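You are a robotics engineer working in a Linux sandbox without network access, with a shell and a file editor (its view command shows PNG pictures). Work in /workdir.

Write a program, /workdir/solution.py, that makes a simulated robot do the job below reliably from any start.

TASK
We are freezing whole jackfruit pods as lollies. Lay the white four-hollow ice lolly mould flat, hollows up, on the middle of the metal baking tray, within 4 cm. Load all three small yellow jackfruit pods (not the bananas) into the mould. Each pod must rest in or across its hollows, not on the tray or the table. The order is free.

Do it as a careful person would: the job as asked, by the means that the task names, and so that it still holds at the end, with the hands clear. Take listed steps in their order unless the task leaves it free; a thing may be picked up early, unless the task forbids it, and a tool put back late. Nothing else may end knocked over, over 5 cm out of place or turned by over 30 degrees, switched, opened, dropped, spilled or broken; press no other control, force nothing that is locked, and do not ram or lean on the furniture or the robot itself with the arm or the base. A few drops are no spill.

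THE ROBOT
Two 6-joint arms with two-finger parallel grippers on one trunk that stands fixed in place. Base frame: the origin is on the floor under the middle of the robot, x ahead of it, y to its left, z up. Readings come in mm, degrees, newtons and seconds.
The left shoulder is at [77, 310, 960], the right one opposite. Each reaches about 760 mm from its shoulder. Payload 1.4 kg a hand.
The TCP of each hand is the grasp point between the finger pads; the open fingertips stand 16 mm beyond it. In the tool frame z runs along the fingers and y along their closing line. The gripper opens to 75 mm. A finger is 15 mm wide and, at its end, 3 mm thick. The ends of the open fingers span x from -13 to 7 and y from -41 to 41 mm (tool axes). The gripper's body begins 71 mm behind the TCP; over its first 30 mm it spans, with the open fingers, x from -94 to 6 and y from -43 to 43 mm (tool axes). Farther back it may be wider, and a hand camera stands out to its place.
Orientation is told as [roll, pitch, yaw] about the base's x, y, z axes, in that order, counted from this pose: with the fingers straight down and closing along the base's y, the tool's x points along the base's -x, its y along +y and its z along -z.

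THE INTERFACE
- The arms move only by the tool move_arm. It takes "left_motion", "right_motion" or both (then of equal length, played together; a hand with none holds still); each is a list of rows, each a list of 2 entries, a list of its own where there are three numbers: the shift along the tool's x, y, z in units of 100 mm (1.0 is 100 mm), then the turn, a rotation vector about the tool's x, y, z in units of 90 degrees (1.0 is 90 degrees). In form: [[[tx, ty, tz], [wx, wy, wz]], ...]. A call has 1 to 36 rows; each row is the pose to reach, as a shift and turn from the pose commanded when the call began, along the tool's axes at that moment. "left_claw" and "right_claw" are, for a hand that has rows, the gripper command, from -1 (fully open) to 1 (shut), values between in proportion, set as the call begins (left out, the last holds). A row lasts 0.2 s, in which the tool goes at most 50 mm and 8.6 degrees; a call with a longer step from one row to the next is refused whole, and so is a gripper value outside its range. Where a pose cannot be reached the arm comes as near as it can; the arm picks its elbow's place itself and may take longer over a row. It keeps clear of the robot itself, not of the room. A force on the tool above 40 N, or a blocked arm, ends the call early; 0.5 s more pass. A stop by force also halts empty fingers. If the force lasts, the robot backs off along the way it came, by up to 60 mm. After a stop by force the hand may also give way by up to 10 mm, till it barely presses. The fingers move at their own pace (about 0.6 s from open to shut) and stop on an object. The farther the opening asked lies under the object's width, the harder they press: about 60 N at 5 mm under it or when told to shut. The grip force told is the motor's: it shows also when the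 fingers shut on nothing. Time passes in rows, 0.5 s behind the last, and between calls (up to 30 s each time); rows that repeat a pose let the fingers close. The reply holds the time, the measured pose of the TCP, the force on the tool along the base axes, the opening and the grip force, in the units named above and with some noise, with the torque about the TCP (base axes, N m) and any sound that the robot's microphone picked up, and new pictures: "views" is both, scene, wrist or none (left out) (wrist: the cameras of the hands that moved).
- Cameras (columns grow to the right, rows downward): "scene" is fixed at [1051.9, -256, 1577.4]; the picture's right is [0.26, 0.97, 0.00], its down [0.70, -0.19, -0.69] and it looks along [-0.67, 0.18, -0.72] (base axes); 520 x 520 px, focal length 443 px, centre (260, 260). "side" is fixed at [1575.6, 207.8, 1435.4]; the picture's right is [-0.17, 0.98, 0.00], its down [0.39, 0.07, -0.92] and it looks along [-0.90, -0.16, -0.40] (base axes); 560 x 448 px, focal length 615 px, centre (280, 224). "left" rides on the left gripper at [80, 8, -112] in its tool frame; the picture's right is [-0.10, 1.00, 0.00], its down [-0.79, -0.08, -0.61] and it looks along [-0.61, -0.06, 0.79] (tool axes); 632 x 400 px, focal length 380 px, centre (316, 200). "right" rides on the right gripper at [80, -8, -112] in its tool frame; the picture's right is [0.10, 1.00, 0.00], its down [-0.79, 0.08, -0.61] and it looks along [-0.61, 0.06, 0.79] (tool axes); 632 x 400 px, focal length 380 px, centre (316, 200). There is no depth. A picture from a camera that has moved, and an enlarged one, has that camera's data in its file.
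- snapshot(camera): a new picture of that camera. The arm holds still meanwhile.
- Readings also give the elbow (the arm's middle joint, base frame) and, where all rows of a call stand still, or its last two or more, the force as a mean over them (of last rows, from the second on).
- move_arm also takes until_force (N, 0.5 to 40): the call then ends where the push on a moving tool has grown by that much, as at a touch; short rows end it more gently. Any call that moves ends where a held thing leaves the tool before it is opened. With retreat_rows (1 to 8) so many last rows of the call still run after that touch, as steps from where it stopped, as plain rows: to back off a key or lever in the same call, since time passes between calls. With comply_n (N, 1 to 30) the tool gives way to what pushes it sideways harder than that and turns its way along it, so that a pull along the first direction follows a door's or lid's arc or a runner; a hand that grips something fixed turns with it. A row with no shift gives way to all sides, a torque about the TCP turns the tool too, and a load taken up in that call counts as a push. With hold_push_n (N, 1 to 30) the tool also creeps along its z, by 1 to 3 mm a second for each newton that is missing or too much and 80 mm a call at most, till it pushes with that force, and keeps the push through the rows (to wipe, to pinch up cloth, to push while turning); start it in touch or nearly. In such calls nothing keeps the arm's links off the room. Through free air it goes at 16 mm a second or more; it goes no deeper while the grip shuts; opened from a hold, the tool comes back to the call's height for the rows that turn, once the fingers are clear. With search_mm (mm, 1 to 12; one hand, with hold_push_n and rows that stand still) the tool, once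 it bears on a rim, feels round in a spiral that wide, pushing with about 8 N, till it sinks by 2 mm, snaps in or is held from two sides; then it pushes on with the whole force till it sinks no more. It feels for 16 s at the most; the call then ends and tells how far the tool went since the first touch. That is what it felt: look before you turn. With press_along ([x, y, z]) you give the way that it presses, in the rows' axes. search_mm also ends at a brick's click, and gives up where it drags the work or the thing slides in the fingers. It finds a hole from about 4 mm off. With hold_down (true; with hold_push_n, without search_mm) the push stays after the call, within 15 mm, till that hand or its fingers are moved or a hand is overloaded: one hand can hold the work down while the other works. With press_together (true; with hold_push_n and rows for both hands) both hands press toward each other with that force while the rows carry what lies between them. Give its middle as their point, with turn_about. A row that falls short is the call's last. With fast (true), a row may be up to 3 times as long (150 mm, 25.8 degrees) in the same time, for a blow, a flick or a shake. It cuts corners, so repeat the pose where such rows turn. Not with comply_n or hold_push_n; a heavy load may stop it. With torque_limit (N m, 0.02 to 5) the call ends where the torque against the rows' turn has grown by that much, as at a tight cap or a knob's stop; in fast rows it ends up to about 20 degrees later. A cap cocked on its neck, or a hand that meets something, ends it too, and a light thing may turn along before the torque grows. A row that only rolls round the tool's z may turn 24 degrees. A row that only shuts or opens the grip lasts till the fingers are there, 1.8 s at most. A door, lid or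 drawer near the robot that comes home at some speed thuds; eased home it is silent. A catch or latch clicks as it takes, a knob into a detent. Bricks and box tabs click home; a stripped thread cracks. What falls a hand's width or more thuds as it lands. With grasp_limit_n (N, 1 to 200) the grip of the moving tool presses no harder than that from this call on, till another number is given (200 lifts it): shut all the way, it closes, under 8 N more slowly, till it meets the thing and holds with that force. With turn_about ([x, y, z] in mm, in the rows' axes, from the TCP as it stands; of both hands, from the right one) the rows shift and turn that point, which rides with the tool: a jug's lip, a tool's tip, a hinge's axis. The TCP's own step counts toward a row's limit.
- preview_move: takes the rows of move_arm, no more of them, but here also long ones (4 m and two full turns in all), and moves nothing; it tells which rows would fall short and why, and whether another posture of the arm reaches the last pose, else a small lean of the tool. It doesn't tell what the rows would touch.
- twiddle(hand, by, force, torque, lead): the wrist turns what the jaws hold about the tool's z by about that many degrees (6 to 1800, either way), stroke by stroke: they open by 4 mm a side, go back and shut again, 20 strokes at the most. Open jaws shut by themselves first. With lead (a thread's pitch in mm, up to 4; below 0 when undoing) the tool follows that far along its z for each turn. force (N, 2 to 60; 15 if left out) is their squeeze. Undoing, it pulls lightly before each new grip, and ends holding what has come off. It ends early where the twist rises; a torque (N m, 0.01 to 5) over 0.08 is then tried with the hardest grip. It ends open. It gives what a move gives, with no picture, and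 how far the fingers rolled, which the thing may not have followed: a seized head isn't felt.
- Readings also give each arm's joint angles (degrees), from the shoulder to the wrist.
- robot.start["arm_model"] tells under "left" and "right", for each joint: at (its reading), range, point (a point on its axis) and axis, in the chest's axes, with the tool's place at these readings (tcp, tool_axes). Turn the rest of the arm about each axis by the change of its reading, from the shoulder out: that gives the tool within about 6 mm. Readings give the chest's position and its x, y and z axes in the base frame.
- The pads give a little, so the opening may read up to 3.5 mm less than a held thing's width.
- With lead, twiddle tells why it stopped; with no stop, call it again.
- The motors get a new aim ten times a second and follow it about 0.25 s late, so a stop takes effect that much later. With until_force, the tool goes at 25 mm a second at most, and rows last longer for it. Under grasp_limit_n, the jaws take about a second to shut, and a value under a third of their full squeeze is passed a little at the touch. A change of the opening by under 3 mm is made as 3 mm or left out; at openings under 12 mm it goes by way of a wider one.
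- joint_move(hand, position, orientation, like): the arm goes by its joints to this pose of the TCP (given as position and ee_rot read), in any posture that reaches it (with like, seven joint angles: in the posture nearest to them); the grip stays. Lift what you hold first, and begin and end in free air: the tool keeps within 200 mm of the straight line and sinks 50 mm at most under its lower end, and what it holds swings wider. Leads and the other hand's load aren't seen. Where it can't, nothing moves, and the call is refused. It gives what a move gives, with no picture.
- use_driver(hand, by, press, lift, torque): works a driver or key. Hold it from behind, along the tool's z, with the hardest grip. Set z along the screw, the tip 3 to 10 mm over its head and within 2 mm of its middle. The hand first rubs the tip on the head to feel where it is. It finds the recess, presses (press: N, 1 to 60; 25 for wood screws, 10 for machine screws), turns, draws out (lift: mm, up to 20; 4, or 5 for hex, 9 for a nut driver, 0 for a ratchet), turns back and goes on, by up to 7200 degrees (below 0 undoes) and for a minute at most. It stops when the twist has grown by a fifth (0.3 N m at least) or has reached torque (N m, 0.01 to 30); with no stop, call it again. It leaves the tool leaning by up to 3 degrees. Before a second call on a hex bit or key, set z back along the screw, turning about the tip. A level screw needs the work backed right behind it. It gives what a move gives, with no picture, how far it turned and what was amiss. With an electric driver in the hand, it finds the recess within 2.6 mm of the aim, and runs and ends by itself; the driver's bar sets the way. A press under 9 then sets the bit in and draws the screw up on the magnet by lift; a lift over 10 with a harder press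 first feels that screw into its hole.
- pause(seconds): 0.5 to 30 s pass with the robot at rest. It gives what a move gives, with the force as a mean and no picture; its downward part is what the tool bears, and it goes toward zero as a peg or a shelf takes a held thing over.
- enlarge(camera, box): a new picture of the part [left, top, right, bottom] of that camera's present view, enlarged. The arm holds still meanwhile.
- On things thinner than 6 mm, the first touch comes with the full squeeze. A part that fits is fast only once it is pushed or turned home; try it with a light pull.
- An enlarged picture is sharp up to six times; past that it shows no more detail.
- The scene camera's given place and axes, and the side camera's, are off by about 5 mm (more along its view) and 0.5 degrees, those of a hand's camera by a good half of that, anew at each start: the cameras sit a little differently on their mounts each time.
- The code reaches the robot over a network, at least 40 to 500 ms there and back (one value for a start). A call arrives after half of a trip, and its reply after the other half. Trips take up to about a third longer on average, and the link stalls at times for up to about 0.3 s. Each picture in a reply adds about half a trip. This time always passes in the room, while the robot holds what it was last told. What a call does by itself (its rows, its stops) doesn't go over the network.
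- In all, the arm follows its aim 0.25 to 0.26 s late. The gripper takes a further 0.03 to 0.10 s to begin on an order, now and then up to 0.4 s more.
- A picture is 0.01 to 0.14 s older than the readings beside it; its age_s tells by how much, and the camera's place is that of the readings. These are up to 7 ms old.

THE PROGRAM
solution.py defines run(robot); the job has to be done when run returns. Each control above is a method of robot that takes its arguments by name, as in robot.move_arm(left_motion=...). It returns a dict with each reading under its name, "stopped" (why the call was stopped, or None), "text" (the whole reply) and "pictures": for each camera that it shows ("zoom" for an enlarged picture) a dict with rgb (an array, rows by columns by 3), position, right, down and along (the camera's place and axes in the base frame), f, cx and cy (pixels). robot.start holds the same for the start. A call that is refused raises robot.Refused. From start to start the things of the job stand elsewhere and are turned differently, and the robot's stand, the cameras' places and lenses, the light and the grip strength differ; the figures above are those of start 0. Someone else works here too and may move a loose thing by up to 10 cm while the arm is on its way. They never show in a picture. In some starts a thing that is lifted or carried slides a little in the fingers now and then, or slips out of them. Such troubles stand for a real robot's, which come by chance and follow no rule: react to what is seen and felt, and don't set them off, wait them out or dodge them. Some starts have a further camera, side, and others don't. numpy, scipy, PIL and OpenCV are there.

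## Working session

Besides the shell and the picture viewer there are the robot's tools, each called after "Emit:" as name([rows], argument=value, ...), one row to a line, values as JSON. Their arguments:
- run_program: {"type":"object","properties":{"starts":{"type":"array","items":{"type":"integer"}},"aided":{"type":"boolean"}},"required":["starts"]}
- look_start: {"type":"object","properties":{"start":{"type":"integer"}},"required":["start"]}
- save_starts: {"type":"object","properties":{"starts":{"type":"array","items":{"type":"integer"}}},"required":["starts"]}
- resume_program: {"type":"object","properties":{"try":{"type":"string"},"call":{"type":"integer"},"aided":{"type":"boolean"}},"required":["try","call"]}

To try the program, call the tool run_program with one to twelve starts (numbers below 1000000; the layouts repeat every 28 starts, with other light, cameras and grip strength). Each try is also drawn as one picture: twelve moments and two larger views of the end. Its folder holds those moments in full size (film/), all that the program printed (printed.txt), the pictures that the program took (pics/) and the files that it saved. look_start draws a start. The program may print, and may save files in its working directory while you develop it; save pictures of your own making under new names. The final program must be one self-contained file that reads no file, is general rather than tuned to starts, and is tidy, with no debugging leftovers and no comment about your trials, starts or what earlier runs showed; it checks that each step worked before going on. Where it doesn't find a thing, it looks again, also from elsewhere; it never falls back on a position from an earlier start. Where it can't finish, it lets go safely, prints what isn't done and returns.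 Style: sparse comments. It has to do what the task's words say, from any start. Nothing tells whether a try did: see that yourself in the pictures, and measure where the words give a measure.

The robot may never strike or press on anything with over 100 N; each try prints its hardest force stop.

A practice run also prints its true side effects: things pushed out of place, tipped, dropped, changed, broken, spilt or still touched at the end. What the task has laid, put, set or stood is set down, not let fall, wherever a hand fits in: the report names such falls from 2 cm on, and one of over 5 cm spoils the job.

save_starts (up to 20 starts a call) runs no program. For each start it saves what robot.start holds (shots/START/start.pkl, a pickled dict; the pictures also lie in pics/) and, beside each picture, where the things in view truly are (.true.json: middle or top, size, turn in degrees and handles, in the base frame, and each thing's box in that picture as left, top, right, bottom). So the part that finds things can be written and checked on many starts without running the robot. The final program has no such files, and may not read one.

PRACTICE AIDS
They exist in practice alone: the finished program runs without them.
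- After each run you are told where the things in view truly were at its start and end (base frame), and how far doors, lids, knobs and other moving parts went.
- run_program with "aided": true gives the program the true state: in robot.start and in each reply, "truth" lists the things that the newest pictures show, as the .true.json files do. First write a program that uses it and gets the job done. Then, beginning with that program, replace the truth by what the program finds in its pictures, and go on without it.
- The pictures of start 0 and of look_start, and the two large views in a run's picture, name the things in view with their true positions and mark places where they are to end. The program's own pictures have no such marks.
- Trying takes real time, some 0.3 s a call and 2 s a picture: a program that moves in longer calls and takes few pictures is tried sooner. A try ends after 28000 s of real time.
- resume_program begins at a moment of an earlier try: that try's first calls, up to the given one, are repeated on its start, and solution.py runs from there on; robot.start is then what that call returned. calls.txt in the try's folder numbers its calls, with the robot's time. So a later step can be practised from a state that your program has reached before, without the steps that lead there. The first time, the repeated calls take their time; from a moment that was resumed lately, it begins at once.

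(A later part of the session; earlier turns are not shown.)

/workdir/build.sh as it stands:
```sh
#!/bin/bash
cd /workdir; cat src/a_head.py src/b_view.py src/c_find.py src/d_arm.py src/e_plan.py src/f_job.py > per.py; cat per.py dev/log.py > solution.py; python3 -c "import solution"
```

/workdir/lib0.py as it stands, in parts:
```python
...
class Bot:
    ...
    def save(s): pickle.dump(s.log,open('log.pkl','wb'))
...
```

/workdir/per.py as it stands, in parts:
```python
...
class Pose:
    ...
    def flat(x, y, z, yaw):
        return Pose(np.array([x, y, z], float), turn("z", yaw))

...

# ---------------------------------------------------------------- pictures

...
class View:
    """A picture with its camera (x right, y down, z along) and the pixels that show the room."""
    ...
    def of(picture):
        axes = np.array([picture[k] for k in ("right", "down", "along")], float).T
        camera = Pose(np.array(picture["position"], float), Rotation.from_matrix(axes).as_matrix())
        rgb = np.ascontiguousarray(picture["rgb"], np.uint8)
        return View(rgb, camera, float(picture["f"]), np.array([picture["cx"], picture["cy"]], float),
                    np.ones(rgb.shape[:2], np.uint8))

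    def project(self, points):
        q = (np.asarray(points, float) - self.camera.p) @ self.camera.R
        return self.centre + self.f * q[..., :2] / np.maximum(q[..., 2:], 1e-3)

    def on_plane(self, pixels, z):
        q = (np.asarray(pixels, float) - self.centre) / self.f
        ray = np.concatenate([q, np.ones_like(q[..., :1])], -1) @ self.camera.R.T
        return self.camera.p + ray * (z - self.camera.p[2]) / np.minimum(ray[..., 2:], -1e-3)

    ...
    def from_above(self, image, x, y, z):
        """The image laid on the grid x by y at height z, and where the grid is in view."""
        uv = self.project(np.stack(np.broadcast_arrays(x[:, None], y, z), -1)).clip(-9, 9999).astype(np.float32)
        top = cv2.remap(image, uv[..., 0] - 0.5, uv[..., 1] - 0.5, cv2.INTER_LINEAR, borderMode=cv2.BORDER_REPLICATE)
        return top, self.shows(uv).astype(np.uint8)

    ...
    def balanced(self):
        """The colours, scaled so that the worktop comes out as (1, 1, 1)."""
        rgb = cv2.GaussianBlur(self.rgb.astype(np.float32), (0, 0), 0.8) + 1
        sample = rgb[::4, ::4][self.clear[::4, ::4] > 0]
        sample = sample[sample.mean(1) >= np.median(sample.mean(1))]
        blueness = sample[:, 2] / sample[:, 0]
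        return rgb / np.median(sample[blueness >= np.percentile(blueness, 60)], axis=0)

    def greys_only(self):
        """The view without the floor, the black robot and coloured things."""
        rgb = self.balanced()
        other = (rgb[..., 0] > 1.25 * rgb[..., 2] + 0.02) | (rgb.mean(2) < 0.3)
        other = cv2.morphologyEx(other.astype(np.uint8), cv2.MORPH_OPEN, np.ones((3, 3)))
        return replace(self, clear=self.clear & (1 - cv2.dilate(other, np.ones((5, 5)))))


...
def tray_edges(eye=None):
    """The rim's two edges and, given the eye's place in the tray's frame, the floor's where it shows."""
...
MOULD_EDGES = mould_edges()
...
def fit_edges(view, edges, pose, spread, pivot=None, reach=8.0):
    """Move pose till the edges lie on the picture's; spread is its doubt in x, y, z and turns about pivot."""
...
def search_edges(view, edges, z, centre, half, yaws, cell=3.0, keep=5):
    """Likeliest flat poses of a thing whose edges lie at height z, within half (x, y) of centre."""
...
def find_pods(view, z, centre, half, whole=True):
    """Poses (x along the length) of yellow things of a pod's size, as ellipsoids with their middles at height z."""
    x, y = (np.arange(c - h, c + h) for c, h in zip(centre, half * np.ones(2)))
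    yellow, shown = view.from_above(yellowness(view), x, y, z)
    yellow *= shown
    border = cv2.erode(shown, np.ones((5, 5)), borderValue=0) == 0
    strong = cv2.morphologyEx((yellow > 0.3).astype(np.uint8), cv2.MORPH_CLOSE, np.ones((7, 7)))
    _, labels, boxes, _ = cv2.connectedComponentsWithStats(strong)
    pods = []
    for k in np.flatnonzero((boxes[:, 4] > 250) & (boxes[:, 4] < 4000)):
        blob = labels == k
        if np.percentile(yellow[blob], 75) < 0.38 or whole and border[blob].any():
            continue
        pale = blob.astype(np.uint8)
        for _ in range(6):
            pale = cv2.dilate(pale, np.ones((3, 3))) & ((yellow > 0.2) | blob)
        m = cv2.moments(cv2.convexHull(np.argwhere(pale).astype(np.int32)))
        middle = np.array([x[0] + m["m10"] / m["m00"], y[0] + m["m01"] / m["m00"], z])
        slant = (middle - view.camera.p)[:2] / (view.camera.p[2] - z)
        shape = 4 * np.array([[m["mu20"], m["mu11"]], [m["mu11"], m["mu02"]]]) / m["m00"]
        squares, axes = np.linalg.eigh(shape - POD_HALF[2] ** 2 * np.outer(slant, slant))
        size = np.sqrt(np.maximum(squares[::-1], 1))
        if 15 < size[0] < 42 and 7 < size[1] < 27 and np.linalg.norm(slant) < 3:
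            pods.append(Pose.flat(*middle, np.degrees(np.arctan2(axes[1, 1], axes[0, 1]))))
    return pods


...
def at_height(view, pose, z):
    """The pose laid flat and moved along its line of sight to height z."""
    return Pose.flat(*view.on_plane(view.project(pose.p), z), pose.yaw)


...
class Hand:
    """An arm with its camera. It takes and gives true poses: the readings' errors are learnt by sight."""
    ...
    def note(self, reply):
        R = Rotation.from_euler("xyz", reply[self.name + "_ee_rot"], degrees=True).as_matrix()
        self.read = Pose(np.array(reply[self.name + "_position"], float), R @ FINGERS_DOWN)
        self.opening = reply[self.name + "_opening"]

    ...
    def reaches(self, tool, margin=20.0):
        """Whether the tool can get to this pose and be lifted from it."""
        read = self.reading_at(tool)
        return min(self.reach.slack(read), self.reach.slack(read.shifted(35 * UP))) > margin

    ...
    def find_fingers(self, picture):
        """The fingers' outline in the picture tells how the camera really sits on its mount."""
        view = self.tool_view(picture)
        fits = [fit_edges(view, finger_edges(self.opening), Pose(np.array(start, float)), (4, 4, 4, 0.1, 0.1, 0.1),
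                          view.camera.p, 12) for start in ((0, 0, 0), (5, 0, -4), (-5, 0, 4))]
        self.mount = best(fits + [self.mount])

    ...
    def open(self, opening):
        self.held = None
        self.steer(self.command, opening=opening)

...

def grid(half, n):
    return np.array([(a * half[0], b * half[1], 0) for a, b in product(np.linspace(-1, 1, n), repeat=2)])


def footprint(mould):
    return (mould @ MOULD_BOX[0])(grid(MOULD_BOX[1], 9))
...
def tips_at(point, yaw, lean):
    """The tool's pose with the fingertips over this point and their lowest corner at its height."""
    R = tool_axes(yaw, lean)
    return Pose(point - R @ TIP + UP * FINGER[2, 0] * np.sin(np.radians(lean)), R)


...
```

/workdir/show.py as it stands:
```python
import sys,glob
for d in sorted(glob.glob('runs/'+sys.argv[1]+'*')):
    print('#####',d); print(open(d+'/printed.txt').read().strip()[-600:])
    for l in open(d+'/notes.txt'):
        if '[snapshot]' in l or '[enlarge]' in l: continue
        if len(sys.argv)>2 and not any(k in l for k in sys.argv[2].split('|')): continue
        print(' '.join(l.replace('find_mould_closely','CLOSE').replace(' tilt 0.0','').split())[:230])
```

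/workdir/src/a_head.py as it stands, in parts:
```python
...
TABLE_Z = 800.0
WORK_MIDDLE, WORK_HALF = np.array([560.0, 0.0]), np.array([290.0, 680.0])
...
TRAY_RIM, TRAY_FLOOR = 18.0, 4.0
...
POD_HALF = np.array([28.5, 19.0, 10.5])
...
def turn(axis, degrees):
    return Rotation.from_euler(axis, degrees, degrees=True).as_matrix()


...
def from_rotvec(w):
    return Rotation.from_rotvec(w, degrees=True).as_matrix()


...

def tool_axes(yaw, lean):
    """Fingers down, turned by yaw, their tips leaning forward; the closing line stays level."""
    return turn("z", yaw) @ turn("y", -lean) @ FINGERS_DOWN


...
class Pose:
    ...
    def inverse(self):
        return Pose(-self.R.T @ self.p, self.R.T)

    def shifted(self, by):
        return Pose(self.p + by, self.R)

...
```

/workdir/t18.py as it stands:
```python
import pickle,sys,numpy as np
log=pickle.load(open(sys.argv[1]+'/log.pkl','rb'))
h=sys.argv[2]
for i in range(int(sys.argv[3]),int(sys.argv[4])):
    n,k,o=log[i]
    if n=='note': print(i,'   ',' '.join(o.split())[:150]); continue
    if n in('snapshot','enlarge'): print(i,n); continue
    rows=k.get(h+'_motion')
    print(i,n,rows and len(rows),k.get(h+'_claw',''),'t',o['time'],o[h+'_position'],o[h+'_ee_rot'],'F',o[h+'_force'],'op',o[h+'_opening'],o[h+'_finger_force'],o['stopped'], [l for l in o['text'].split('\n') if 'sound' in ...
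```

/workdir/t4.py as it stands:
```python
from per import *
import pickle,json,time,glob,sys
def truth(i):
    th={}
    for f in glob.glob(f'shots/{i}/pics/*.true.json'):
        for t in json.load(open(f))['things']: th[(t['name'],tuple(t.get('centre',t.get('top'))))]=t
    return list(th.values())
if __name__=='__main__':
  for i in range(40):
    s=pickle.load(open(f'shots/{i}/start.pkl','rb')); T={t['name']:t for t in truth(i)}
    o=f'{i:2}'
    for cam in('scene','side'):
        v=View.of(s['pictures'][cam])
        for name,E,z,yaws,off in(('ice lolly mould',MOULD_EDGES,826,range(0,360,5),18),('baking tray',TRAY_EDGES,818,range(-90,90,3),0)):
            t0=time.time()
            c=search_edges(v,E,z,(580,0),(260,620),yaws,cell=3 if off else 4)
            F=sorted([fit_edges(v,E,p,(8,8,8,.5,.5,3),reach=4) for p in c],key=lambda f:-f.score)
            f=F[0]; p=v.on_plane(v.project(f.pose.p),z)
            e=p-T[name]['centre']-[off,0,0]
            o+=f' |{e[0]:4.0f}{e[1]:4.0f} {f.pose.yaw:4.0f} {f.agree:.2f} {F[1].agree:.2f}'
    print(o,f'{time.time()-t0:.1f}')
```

View /workdir/m.png

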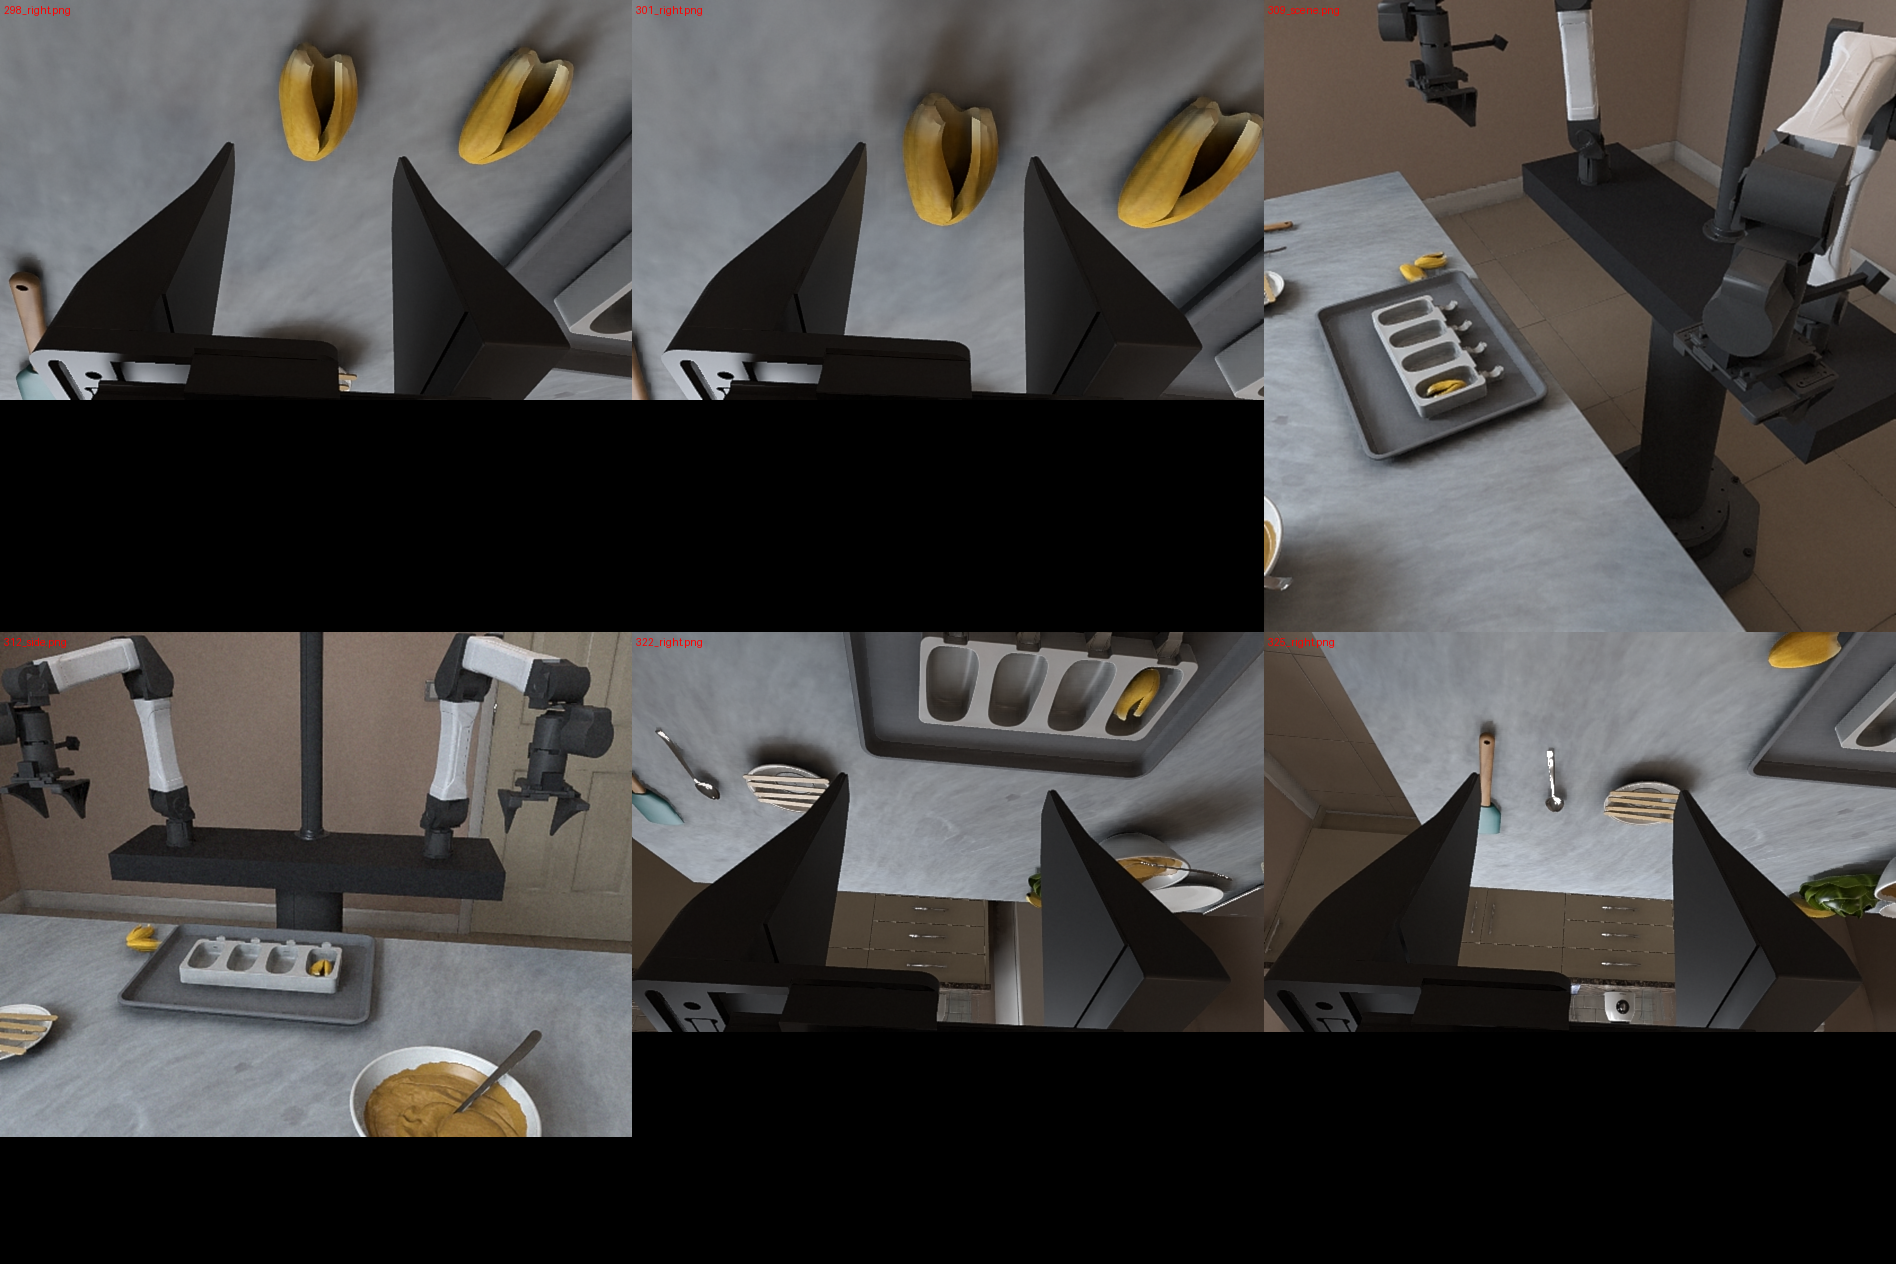

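```bash
cd /workdir; python3 t18.py runs/008_start11 left 86 104 | cut -c1-170; python3 show.py 008_start2 'open |grip|next_step|survey' | grep -B1 -E '^[0-9]+ (open|grip)' | cut -c1-150; P=runs/008_start11/pics; ls $P | grep left.png | sed -n 6,12p
```

```text
86     next_step g left cost 24 grasp [524.9 96. 827.1] yaw -0.8 tilt 15.0 release [515.5 52.1 831.1] yaw 0.3 tilt 15.0 False
87 move_arm 12  t 46.8 [492.6, 35.4, 908.9] [-2.3, -21.9, -0.5] F [-8.2, 6.8, -2.3] op 74.8 0.1 None []
88     go left [493. 35.6 894.3] yaw -0.8 tilt 18.0 miss [ 0. 0.5 10.2] open 74.8 lag -4.5
89 snapshot
90     find_mould_closely [523.1 -1.4 831.6] yaw -0.3 tilt 0.9 agree 0.87 seen 0.92 0.5s
91     find_pods 0.0s
92 move_arm 2 -0.28 t 48.9 [504.7, 57.6, 881.1] [-2.9, -19.2, 0.5] F [-7.5, 3.4, -0.9] op 47.6 0.0 None []
93     go left [504.3 59.5 863.8] yaw -0.3 tilt 14.9 miss [ 0.6 -1.3 13.4] open 47.6 lag -7.7
94 snapshot
95     find_mould_closely [530.5 -5.4 831.2] yaw 0.3 tilt 1.1 agree 0.88 seen 0.77 0.0s
96 move_arm 1  t 49.9 [509.4, 54.6, 876.5] [-2.8, -18.7, 0.4] F [-9.1, 4.0, -1.9] op 47.6 0.0 None []
97     go left [511. 55.3 863.3] yaw 0.3 tilt 14.9 miss [-1.5 -0.2 9.5] open 47.6 lag -3.6
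98 move_arm 4  t 51.3 [512.1, 52.6, 851.1] [-3.1, -19.0, 0.5] F [8.4, -5.9, 5.8] op 47.6 0.1 None []
99 move_arm 1  t 52.1 [512.1, 53.4, 849.5] [-3.4, -19.0, 0.6] F [-7.4, 3.8, 5.4] op 47.6 0.0 None []
100     go left [511. 55.3 831.3] yaw 0.3 tilt 14.9 miss [ 1.2 -1.4 14.3] open 47.6 lag -27.6 SHORT
101     lay_mould RAISED Setback('the left hand did not get to its place')
102 move_arm 4  t 53.5 [511.6, 54.0, 894.5] [-3.4, -19.1, 0.6] F [-3.4, 1.8, -2.5] op 47.6 0.0 None []
103     go left [512.2 53.9 885. ] yaw -0.1 tilt 15.8 miss [-0.5 0.6 5.6] open 47.6 lag 0.4
28 go left [597.5 361.4 827.1] yaw 0.8 tilt 33.1 miss [-0.3 0.2 1.1] open 47.9 lag -7.2
32 grip left 17.9
--
59 go left [551.5 1.5 831.7] yaw 0.3 tilt 32.7 miss [0.2 0.4 2.8] open 17.7 lag -13.0
61 open left 31.9 31.6
--
95 go right [ 503. -378.6 822.6] yaw 9.1 tilt 6.0 miss [-1. 0.8 -2. ] open 62.1 lag -3.8
99 grip right 34.9
--
113 go right [ 564. -138.6 844.7] yaw -0.1 tilt 24.1 miss [-1.3 0.2 -0.2] open 34.9 lag -4.9
115 open right 43.9 37.7
117 open right 26.9 26.2
--
151 go right [ 481.7 -287.8 823. ] yaw -9.1 tilt 12.0 miss [-0.8 0.4 -1.4] open 61.7 lag -3.4
155 grip right 35.0
--
169 go right [562.5 -78. 845.2] yaw -0.5 tilt 30.1 miss [-0.6 -0.7 -0.2] open 35.0 lag -5.9
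171 open right 44.0 38.8
173 open right 27.0 26.7
--
208 go left [465.2 202.5 823. ] yaw 80.1 tilt 12.0 miss [ 0.5 -0.2 1.2] open 61.9 lag -6.6
212 grip left 30.9
--
227 go left [565.8 32.7 844.7] yaw -1.0 tilt 30.2 miss [-0.1 0.1 1.9] open 30.9 lag -9.2
229 open left 39.9 39.1
024_left.png
028_left.png
045_left.png
048_left.png
060_left.png
062_left.png
067_left.png
```

```bash
cd /workdir; cat t15.py; cat > t19.py <<'E'
import pickle,numpy as np
from per import *
class R: start=pickle.load(open('shots/6/start.pkl','rb'))
h=Hand(R,'left')
print('min lean (yaw 0) for tips at z=810: rows x, cols y')
ys=range(400,-201,-50); print('    ',*[f'{y:4}' for y in ys])
for x in range(400,800,25):
    print(f'{x:4}',*[f'{next((l for l in range(0,70) if h.reaches(tips_at(np.array([x,y,810.]),0,l))),99):4}' for y in ys])
import json
S=set()
for i in range(28):
    T={t['name']:t for t in json.load(open(f'shots/{i}/pics/000_scene.true.json'))['things']}
    print(i,T['baking tray']['centre'][:2],end='; ')
E
python3 t19.py
```

```text
from t4 import *
class FR: pass
def P(p): return f'{np.round(p.p)} y{p.yaw:.0f} l{p.tilt:.0f}'
seen=set()
for i in range(28):
    TT=truth(i); T={t['name']:t for t in TT}; x,y=T['baking tray']['centre'][:2]
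    if (x,y) in seen: continue
    seen.add((x,y)); r=FR(); r.start=pickle.load(open(f'shots/{i}/start.pkl','rb')); J=Job(r)
    tb=Table(Pose.flat(x,y,818,0),Pose.flat(x+39,y+350,826,0),[Pose.flat(*t['centre'],t['yaw']-8) for t in TT if t['name']=='jackfruit pod'],[])
    print(i,x,y)
    for k in range(8):
        t0=time.time(); step,p=J.next_step(tb)
        if not p: break
        if step==J.lay_mould:
            g=tb.mould.inverse()@p.grasp; tb=replace(tb,mould=p.release@g.inverse()); print(f'   M {p.hand.name:5} wall {g.p[1]:.0f} lean {g.tilt:.0f} off {tb.off_middle():.0f} yaw {tb.mould.yaw:.0f} cost {p.cost:.0f} {time.time()-t0:.1f}s')
        else:
            print(f'   P {p.hand.name:5} {P(p.grasp)} o{p.opening} -> {P(p.release)} {p.hollow} {time.time()-t0:.1f}s'); tb=tb.without(p.thing)
            q=p.release(TIP)
            if p.hollow: tb.loaded=tb.loaded+[tb.mould.inverse()(q)]
            else: tb.loose=tb.loose+[Pose.flat(*q[:2],810.5,p.release.yaw-8)]
    if len(tb.loaded)<3 or not tb.mould_laid(): print('   FAIL')
min lean (yaw 0) for tips at z=810: rows x, cols y
      400  350  300  250  200  150  100   50    0  -50 -100 -150 -200
 400    0    0    0    0    0    0    0    0    0    8   21   36   56
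 425    0    0    0    0    0    0    0    0    4   14   26   41   59
 450    0    0    0    0    0    0    0    2   10   19   31   45   62
 475    0    0    0    0    0    0    2    8   15   24   35   49   66
 500    0    0    0    0    0    3    7   13   20   29   40   53   99
 525    6    4    4    4    6    9   13   19   25   34   45   58   99
 550   12   10    9   10   12   14   18   24   31   39   50   63   99
 575   17   15   15   15   17   20   24   29   36   44   55   69   99
 600   22   21   20   21   22   25   29   34   41   49   60   99   99
 625   28   26   25   26   28   30   34   39   46   55   66   99   99
 650   33   31   31   31   33   36   40   45   52   61   99   99   99
 675   38   37   36   37   38   41   45   51   58   68   99   99   99
 700   44   42   42   42   44   47   51   57   65   99   99   99   99
 725   50   48   48   48   50   53   57   64   99   99   99   99   99
 750   56   55   54   55   56   60   65   99   99   99   99   99   99
 775   64   62   61   62   64   68   99   99   99   99   99   99   99
0 [530.0, -100.0]; 1 [530.0, 50.0]; 2 [580.0, -50.0]; 3 [480.0, 50.0]; 4 [580.0, -100.0]; 5 [530.0, -50.0]; 6 [630.0, -150.0]; 7 [480.0, -100.0]; 8 [530.0, -100.0]; 9 [530.0, 0.0]; 10 [530.0, -100.0]; 11 [530.0, 0.0]; 12 [530.0, 0.0]; 13 [530.0, 0.0]; 14 [480.0, 50.0]; 15 [530.0, 0.0]; 16 [530.0, -50.0]; 17 [530.0, -150.0]; 18 [580.0, -100.0]; 19 [630.0, 0.0]; 20 [480.0, -50.0]; 21 [530.0, -100.0]; 22 [580.0, -150.0]; 23 [580.0, -100.0]; 24 [530.0, 50.0]; 25 [530.0, -150.0]; 26 [480.0, 0.0]; 27 [530.0, 0.0]; 
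```

```bash
cd /workdir; cat > t20.py <<'E'
# sizes of single pods in all logged views
import pickle,glob,numpy as np,cv2
import per
from per import *
import inspect
src=inspect.getsource(per.find_pods).replace("pods.append(Pose.flat(*middle, np.degrees(np.arctan2(axes[1, 1], axes[0, 1]))))","pods.append((middle,size,m['m00'],blob.sum()))").replace("15 < size[0] < 42 and 7 < size[1] < 27 and ","").replace("< 4000","< 40000")
exec(src)
A={'scene':[],'side':[]}
for i in range(40):
    s=pickle.load(open(f'shots/{i}/start.pkl','rb'))
    for cam in A:
        if cam in s['pictures']:
            for m,size,a,b in find_pods(View.of(s['pictures'][cam]),810.5,np.array([650.,0]),np.array([450.,900])):
                if m[0]<620 and abs(m[1])<520: A[cam].append([*size,size.prod()])
                else: print(i,cam,m.round(),size.round(),a,b)
for c in A: print(c,len(A[c]),np.percentile(A[c],[0,5,50,95,100],axis=0).round())
E
python3 t20.py | tail -50
```

```text
6 scene [934. 117. 810.] [82. 79.] 20420.5 18522
10 scene [839. 175. 810.] [83. 79.] 20637.5 18661
15 scene [829. 273. 810.] [82. 80.] 20703.5 18932
17 side [791.  98. 810.] [89. 78.] 22087.0 19594
18 scene [871. 181. 810.] [83. 81.] 21158.5 18869
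19 scene [950. 278. 810.] [83. 79.] 20712.5 18952
20 scene [748. 243. 810.] [81. 79.] 20383.5 18311
20 side [734. 192. 810.] [83. 73.] 19286.0 16947
26 side [765. 216. 810.] [83. 71.] 18847.0 16653
27 scene [859. 271. 810.] [83. 79.] 20543.0 18815
34 scene [934. 121. 810.] [82. 79.] 20271.5 18232
scene 120 [[ 26.  18. 469.]
 [ 28.  19. 543.]
 [ 29.  20. 588.]
 [ 31.  22. 639.]
 [ 31.  24. 686.]]
side 108 [[ 25.  17. 452.]
 [ 27.  18. 533.]
 [ 30.  20. 584.]
 [ 31.  27. 814.]
 [ 33.  29. 916.]]
```

```bash
cd /workdir; cat > src/c_find.py <<'E'


# ---------------------------------------------------------------- finding things

def yellowness(view):
    red, green, blue = np.moveaxis(view.balanced(), 2, 0)
    return (green - blue) / (red + 0.05) * (red > 0.25) * (green < 0.97 * red) * (green > 0.6 * red)


def hull_area(points):
    return cv2.contourArea(cv2.convexHull(points))


def cut_at_waist(points):
    """The blob's two parts if it has a waist, as two pods that touch do; else the blob."""
    sides = [along > limit for along in (points @ turn("z", angle)[:2, 0] for angle in range(0, 180, 10))
             for limit in np.percentile(along, range(35, 66, 5))]
    parts = min(([points[side], points[~side]] for side in sides), key=lambda parts: sum(map(hull_area, parts)))
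    return parts if sum(map(hull_area, parts)) < 0.93 * hull_area(points) else [points]


def find_pods(view, z, centre, half, whole=True):
    """Poses (x along the length) of yellow things of a pod's size, as ellipsoids with their middles at height z."""
    x, y = (np.arange(c - h, c + h) for c, h in zip(centre, half * np.ones(2)))
    yellow, shown = view.from_above(yellowness(view), x, y, z)
    yellow *= shown
    border = cv2.erode(shown, np.ones((5, 5)), borderValue=0) == 0
    strong = cv2.morphologyEx((yellow > 0.3).astype(np.uint8), cv2.MORPH_CLOSE, np.ones((7, 7)))
    _, labels, boxes, _ = cv2.connectedComponentsWithStats(strong)
    blobs, pods = [], []
    for k in np.flatnonzero((boxes[:, 4] > 250) & (boxes[:, 4] < 5500)):
        blob = labels == k
        if np.percentile(yellow[blob], 75) < 0.38 or whole and border[blob].any():
            continue
        pale = blob.astype(np.uint8)
        for _ in range(6):
            pale = cv2.dilate(pale, np.ones((3, 3))) & ((yellow > 0.2) | blob)
        points = np.argwhere(pale).astype(np.int32)
        blobs += cut_at_waist(points) if hull_area(points) > 2900 else [points]
    for points in blobs:
        m = cv2.moments(cv2.convexHull(points))
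        middle = np.array([x[0] + m["m10"] / m["m00"], y[0] + m["m01"] / m["m00"], z])
        slant = (middle - view.camera.p)[:2] / (view.camera.p[2] - z)
        shape = 4 * np.array([[m["mu20"], m["mu11"]], [m["mu11"], m["mu02"]]]) / m["m00"]
        squares, axes = np.linalg.eigh(shape - POD_HALF[2] ** 2 * np.outer(slant, slant))
        size = np.sqrt(np.maximum(squares[::-1], 1))
        if 15 < size[0] < 42 and 7 < size[1] < 30 and np.linalg.norm(slant) < 3:
            pods.append(Pose.flat(*middle, np.degrees(np.arctan2(axes[1, 1], axes[0, 1]))))
    return pods


def best(fits):
    return max(fits, key=lambda fit: fit.score)


def at_height(view, pose, z):
    """The pose laid flat and moved along its line of sight to height z."""
    return Pose.flat(*view.on_plane(view.project(pose.p), z), pose.yaw)


def fit_roughly(view, edges, pose):
    reach = np.clip(7 * view.f / np.linalg.norm(pose.p - view.camera.p), 3, 10)
    return fit_edges(view, edges, pose, (15, 15, 15, 1.5, 1.5, 3), reach=reach)


def find_tray(view, centre, half, yaws, cell):
    """The tray, sought at three heights because the camera is not quite where it is said to be."""
    def refine(pose):
        return fit_roughly(view, tray_edges(pose.inverse()(view.camera.p)), pose)

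    z = TABLE_Z + TRAY_RIM
    fit = best(refine(pose) for offset in (-22, 0, 22)
               for pose in search_edges(view, tray_edges(), z + offset, centre, half, yaws, cell, 4))
    fit = best(refine(fit.pose.shifted(step)) for step in grid((6, 6), 3))
    return replace(fit, pose=at_height(view, fit.pose, z))


def find_mould(view, z, centre, half, yaws, cell):
    fit = best(fit_roughly(view, MOULD_EDGES, pose)
               for pose in search_edges(view, MOULD_EDGES, z, centre, half, yaws, cell, 6))
    return replace(fit, pose=at_height(view, fit.pose, z))


def find_mould_closely(view, guess, pivot):
    """The mould's full pose in a hand's picture; it may have tipped about the pivot, or lie elsewhere."""
    def refine(pose):
        return fit_edges(view, MOULD_EDGES, pose, (6, 6, 6, 4, 4, 4), pivot, 14)

    yellow = cv2.dilate((yellowness(view) > 0.3).astype(np.uint8), np.ones((9, 9)))
    view = replace(view, clear=view.clear & (1 - yellow))
    fit = refine(guess)
    if fit.agree < 0.8:
        tips = [from_rotvec(guess.R @ angles) for angles in np.r_[grid((3, 6), 3), grid((7, 8), 3)]]
        fit = best(refine(Pose(pivot, R) @ guess.shifted(-pivot)) for R in tips)
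    if fit.agree < 0.75:
        poses = search_edges(view, MOULD_EDGES, guess.p[2], guess.p, 130, guess.yaw + np.arange(0, 360, 4), 2.0, 8)
        fit = best([fit] + [other for other in map(refine, poses) if other.agree > max(fit.agree, 0.6) + 0.05])
    return best([fit, refine(fit.pose)])
E
python3 - <<'E'
import re
a=open('/workdir/src/a_head.py').read(); e=open('/workdir/src/e_plan.py').read()
g='''def grid(half, n):
    return np.array([(a * half[0], b * half[1], 0) for a, b in product(np.linspace(-1, 1, n), repeat=2)])


'''
assert g in e
open('/workdir/src/e_plan.py','w').write(e.replace(g,''))
open('/workdir/src/a_head.py','w').write(a.replace('def tool_axes(',g+'def tool_axes('))
E
./build.sh; cat > t21.py <<'E'
import pickle,json,numpy as np,time
from per import *
log=pickle.load(open('runs/008_start11/log.pkl','rb'))
for i in (654,663):
    v=View.of(list(log[i][2]['pictures'].values())[0]); print([(p.p.round(),round(p.yaw)) for p in find_pods(v,810.5,WORK_MIDDLE,WORK_HALF)])
for i,(n,k,o) in enumerate(log):
    if n=='enlarge' and log[i+1][0]=='note' and 'find_tray' in log[i+1][2] and i<300:
        v=View.of(o['pictures']['zoom']); t=time.time()
        f=find_tray(v,np.array([540,20.,818]),80,np.arange(-8,9,2),2.0); print(i,k['camera'],f.pose.p.round(1),round(f.agree,2),round(time.time()-t,1))
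E
python3 t21.py
cat > t22.py <<'E'
import pickle,json,numpy as np,time
from per import *
from multiprocessing import Pool
def one(i):
    s=pickle.load(open(f'shots/{i}/start.pkl','rb'))
    T={t['name']:t for t in json.load(open(f'shots/{i}/pics/000_scene.true.json'))['things']}
    o=f'{i:2}'
    for cam in('scene','side'):
        if cam not in s['pictures']: continue
        v=View.of(s['pictures'][cam]); tr=np.array(T['baking tray']['centre'])+[0,0,9]; m=tr+[39,350,8]
        t=time.process_time(); f=find_tray(v.greys_only(),WORK_MIDDLE,WORK_HALF,range(-90,90,3),3.0); t=time.process_time()-t
        g=find_mould(v,826,WORK_MIDDLE,WORK_HALF,range(0,360,5),3.0)
        o+=f' | {cam} tray {np.round(f.pose.p-tr)[:2].astype(int)} {f.agree:.2f} {t:.1f}s mould {np.round(g.pose.p-m)[:2].astype(int)} {g.agree:.2f} pods {len(find_pods(v,810.5,WORK_MIDDLE,WORK_HALF))}'
    return o
with Pool(4) as p: print('\n'.join(p.map(one,range(40))))
E
nproc; OMP_NUM_THREADS=1 python3 t22.py
```

```text
[(array([ 498., -180.,  810.]), 110), (array([ 458., -194.,  810.]), 159), (array([544., 108., 810.]), 164)]
[(array([505.,  89., 810.]), 131)]
7 scene [545.6  27.2 818. ] 0.63 0.5
50 scene [545.8  32.3 818. ] 0.55 0.5
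70 scene [545.5  27.3 818. ] 0.65 0.5
77 side [522.6  -8.8 818. ] 0.62 0.5
108 scene [545.7  27.7 818. ] 0.57 0.5
145 scene [538.   42.6 818. ] 0.44 0.5
148 side [522.6  -8.9 818. ] 0.64 0.4
166 scene [545.6  26.9 818. ] 0.61 0.5
173 side [523.1  -8.9 818. ] 0.64 0.5
212 scene [546.  27. 818.] 0.59 0.5
231 scene [545.7  27.1 818. ] 0.6 0.5
238 side [523.2  -9.  818. ] 0.66 0.5
277 scene [546.   27.3 818. ] 0.59 0.5
296 scene [545.5  27.1 818. ] 0.64 0.5
2
 0 | scene tray [-8  1] 0.73 1.8s mould [-7 -1] 0.79 pods 3 | side tray [10  0] 0.65 1.8s mould [10 -4] 0.73 pods 3
 1 | scene tray [ 6 -9] 0.74 1.8s mould [  6 -10] 0.74 pods 3 | side tray [1 5] 0.80 1.8s mould [1 5] 0.64 pods 3
 2 | scene tray [ 8 -4] 0.55 1.8s mould [ 6 -6] 0.73 pods 3 | side tray [-11  16] 0.65 1.7s mould [-12   2] 0.77 pods 3
 3 | scene tray [7 1] 0.71 1.8s mould [ 8 -7] 0.75 pods 3 | side tray [2 8] 0.65 1.8s mould [1 4] 0.65 pods 3
 4 | scene tray [ -6 -13] 0.76 1.8s mould [ -5 -13] 0.77 pods 3 | side tray [2 0] 0.79 1.8s mould [ 5 -2] 0.63 pods 3
 5 | scene tray [-7  2] 0.76 1.8s mould [-9  4] 0.70 pods 3 | side tray [-3  5] 0.75 1.8s mould [-2 16] 0.64 pods 2
 6 | scene tray [-1 -7] 0.72 1.8s mould [  5 -10] 0.79 pods 3 | side tray [1 3] 0.73 1.8s mould [-1  5] 0.62 pods 3
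 7 | scene tray [14  1] 0.73 1.8s mould [15  1] 0.77 pods 3 | side tray [  1 -11] 0.79 1.8s mould [  4 -14] 0.71 pods 3
 8 | scene tray [-10  -4] 0.70 1.8s mould [-13  -3] 0.81 pods 3 | side tray [-3 -5] 0.86 1.8s mould [-1 -5] 0.85 pods 3
 9 | scene tray [8 2] 0.84 1.7s mould [8 0] 0.80 pods 3 | side tray [-3 -2] 0.65 1.7s mould [-7  1] 0.69 pods 1
10 | scene tray [ 2 -9] 0.66 1.8s mould [ -2 -10] 0.76 pods 3 | side tray [ 1 28] 0.55 1.8s mould [-2  7] 0.70 pods 1
11 | scene tray [16 30] 0.58 1.8s mould [16 16] 0.67 pods 3 | side tray [-7 -9] 0.72 1.8s mould [-8 -5] 0.74 pods 3
12 | scene tray [ 5 31] 0.60 1.8s mould [ 7 17] 0.60 pods 3 | side tray [-7  1] 0.59 1.8s mould [-6  3] 0.70 pods 3
13 | scene tray [-2  8] 0.69 1.9s mould [-4  1] 0.78 pods 3 | side tray [-9 12] 0.80 1.9s mould [-8 16] 0.72 pods 3
14 | scene tray [5 6] 0.64 1.9s mould [6 5] 0.73 pods 3 | side tray [ 6 13] 0.69 1.8s mould [15  6] 0.56 pods 3
15 | scene tray [  2 -10] 0.84 1.9s mould [  3 -14] 0.81 pods 3 | side tray [-2 -9] 0.75 1.9s mould [  0 -20] 0.63 pods 3
16 | scene tray [4 0] 0.62 1.9s mould [ 9 -1] 0.70 pods 3 | side tray [-3 11] 0.68 1.9s mould [0 6] 0.76 pods 1
17 | scene tray [-8 11] 0.53 1.9s mould [-7  9] 0.72 pods 3 | side tray [-5 -3] 0.62 1.8s mould [-3  1] 0.78 pods 3
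18 | scene tray [-2  4] 0.78 1.8s mould [1 4] 0.75 pods 3 | side tray [-8  5] 0.76 1.7s mould [-8  7] 0.68 pods 3
19 | scene tray [2 2] 0.58 1.8s mould [5 1] 0.81 pods 3 | side tray [-2 23] 0.68 1.9s mould [-3  0] 0.78 pods 3
20 | scene tray [-12  -2] 0.79 1.8s mould [-15   3] 0.75 pods 3 | side tray [-8 12] 0.62 1.8s mould [-7 -5] 0.72 pods 3
21 | scene tray [-12   2] 0.69 1.8s mould [-8 -3] 0.72 pods 3 | side tray [6 4] 0.65 1.9s mould [ 8 -4] 0.71 pods 3
22 | scene tray [-4  6] 0.67 1.9s mould [-5  5] 0.76 pods 3 | side tray [ 1 35] 0.66 1.8s mould [2 4] 0.73 pods 3
23 | scene tray [ 1 -7] 0.58 1.9s mould [ 2 -2] 0.85 pods 3 | side tray [ 4 -3] 0.79 1.7s mould [ 7 -9] 0.63 pods 3
24 | scene tray [-13  -1] 0.77 1.8s mould [-14   3] 0.77 pods 3 | side tray [1 3] 0.75 1.9s mould [1 2] 0.67 pods 3
25 | scene tray [-3 -3] 0.57 1.9s mould [-2 -3] 0.64 pods 3 | side tray [11 50] 0.69 1.8s mould [10  2] 0.70 pods 3
26 | scene tray [7 2] 0.78 1.9s mould [8 3] 0.82 pods 3 | side tray [ 5 23] 0.72 1.8s mould [ 3 -5] 0.79 pods 3
27 | scene tray [8 0] 0.56 1.8s mould [14 -2] 0.77 pods 3 | side tray [ 0 30] 0.71 1.9s mould [-1  2] 0.79 pods 3
28 | scene tray [-6 14] 0.72 1.8s mould [-4 12] 0.77 pods 3 | side tray [-2  0] 0.69 1.8s mould [ 1 -2] 0.72 pods 1
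29 | scene tray [-5  3] 0.71 1.8s mould [-2  6] 0.77 pods 3 | side tray [2 4] 0.83 1.9s mould [3 1] 0.75 pods 3
30 | scene tray [  7 -17] 0.75 1.8s mould [  5 -17] 0.78 pods 3 | side tray [-3  3] 0.82 1.8s mould [-2  1] 0.68 pods 3
31 | scene tray [-8  8] 0.70 1.9s mould [-3  4] 0.79 pods 3 | side tray [18 20] 0.67 1.8s mould [10  5] 0.73 pods 3
32 | scene tray [6 7] 0.62 1.8s mould [8 6] 0.74 pods 3 | side tray [-7 -5] 0.73 1.8s mould [-7 -1] 0.72 pods 0
33 | scene tray [-1 -3] 0.58 1.8s mould [ 0 -1] 0.87 pods 3 | side tray [-2  2] 0.70 1.8s mould [0 0] 0.79 pods 3
34 | scene tray [-8 -3] 0.66 1.9s mould [-5 -8] 0.83 pods 3 | side tray [ -8 -13] 0.59 1.8s mould [-7 -1] 0.75 pods 3
35 | scene tray [7 3] 0.78 1.7s mould [11 -1] 0.75 pods 3 | side tray [-4  5] 0.65 1.8s mould [2 9] 0.69 pods 3
36 | scene tray [-2 10] 0.55 1.8s mould [-1  8] 0.76 pods 3 | side tray [ 1 -4] 0.81 1.7s mould [-1 -6] 0.62 pods 3
37 | scene tray [2 7] 0.70 1.7s mould [1 1] 0.73 pods 3 | side tray [-1 36] 0.66 1.6s mould [ 1 -1] 0.72 pods 3
38 | scene tray [-4  6] 0.69 1.6s mould [-4  6] 0.73 pods 3 | side tray [ 0 -3] 0.65 1.7s mould [ 2 -5] 0.72 pods 3
39 | scene tray [-3 -1] 0.72 1.8s mould [-2 -1] 0.80 pods 3 | side tray [12 -1] 0.71 1.6s mould [11 -3] 0.79 pods 3
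```

```bash
cd /workdir; cat > t23.py <<'E'
import pickle,glob,numpy as np,time,sys,re
from per import *
for d in sorted(glob.glob('runs/00[78]_*')):
    log=pickle.load(open(d+'/log.pkl','rb')); c=0
    for i,(n,k,o) in enumerate(log):
        if n=='enlarge' and log[i+1][0]=='note' and 'find_tray' in log[i+1][2] and (c<1 or 'find_mould' in log[i+2][2] and log[i-1][0]=='note' and 'closely' in log[i-1][2]) and c<5:
            v=View.of(o['pictures']['zoom']); c+=1
            p=np.array(re.search(r'\[(.*?)\]',log[i+1][2]).group(1).split(),float)
            f=find_tray(v,p,120,np.arange(-20,21,2),2.0); g=find_tray(v.greys_only(),p,120,np.arange(-20,21,2),2.0)
            print(d[5:],i,k['camera'],f.pose.p.round(1)[:2],round(f.agree,2),'|',g.pose.p.round(1)[:2],round(g.agree,2),round(g.seen,2))
E
python3 t23.py
```

```text
007_start0 5 scene [521.9 -99.7] 0.68 | [521.9 -99.7] 0.68 0.96
007_start0 48 scene [521.9 -99.5] 0.66 | [521.9 -99.5] 0.71 0.83
008_start11 7 scene [545.6  27.2] 0.63 | [545.5  32. ] 0.64 0.74
008_start11 50 scene [545.7  32.4] 0.57 | [545.6  30.6] 0.63 0.51
008_start11 145 scene [531.7  17.6] 0.44 | [547.9  28.9] 0.5 0.64
008_start11 212 scene [546.   27.2] 0.6 | [546.   30.5] 0.65 0.63
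008_start11 277 scene [546.   27.3] 0.59 | [545.9  30.9] 0.64 0.61
008_start19 7 scene [6.325e+02 4.000e-01] 0.64 | [636.2   2.6] 0.61 0.98
008_start19 51 scene [6.326e+02 6.000e-01] 0.64 | [6.326e+02 5.000e-01] 0.67 0.84
008_start2 5 scene [587.5 -57.8] 0.67 | [591.3 -56.5] 0.65 0.9
008_start2 47 scene [587.4 -58.4] 0.61 | [591.4 -56.6] 0.66 0.74
008_start6 7 scene [ 629.2 -158.9] 0.69 | [ 629.2 -158.8] 0.7 0.98
```

```bash
cd /workdir; cat > t24.py <<'E'
import pickle,numpy as np,cv2,sys
from per import *
from PIL import Image
log=pickle.load(open('runs/008_start6/log.pkl','rb'))
class R: start=log[0][2]
h=Hand(R,'left'); tiles=[]
def P(f): return f'{f.pose.p.round(1)} yaw {f.pose.yaw:.1f} tilt {f.pose.tilt:.1f} agree {f.agree:.2f} seen {f.seen:.2f}'
def last_move(i):
    while log[i][0]!='move_arm': i-=1
    return log[i][2]
def test(i,guess,err):
    h.errors=np.array(err,float); h.note(last_move(i)); pic=log[i][2]['pictures']['left']
    if i==18: h.find_fingers(pic)
    v=h.view(pic); f=find_mould_closely(v,guess,h.pose.p); print(i,P(f))
    im=v.rgb.copy()
    for u in v.project(f.pose(MOULD_EDGES.points)): cv2.circle(im,tuple(np.rint(u).astype(int)),1,(255,0,0),-1)
    tiles.append(im)
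test(18,Pose.flat(673.4,189.9,826,-.2),[0,0,0,0])
test(24,Pose.flat(661,202,826,1.4),[-1.1,-.1,4.3,6])
test(59,Pose.flat(719.7,217.4,826,-4),[-2.8,.2,6.3,2.7])
test(100,Pose.flat(719.7,217.4,860,-4),[-3.1,.1,6.2,1.5])
test(148,Pose.flat(710.7,213.8,860,-8),[-3.1,.1,6.2,1.5])
test(397,Pose.flat(696.4,212.9,826,-11.6),[-3.1,.1,6.2,1.5])
Image.fromarray(np.vstack([np.hstack(tiles[:3]),np.hstack(tiles[3:])])).save('m.png')
E
python3 t24.py
```

```text
18 [665.6 202.1 814.7] yaw 5.4 tilt 4.0 agree 0.86 seen 0.95
24 [721.  219.8 822.5] yaw -2.5 tilt 2.4 agree 0.84 seen 0.83
59 [721.6 218.  826.4] yaw -3.2 tilt 0.3 agree 0.63 seen 0.55
100 [712.7 216.  859.8] yaw -7.8 tilt 1.4 agree 0.69 seen 0.48
148 [699.7 213.7 853.7] yaw -11.9 tilt 2.0 agree 0.70 seen 0.49
397 [698.8 211.6 826.3] yaw -10.8 tilt 0.1 agree 0.64 seen 0.51
```

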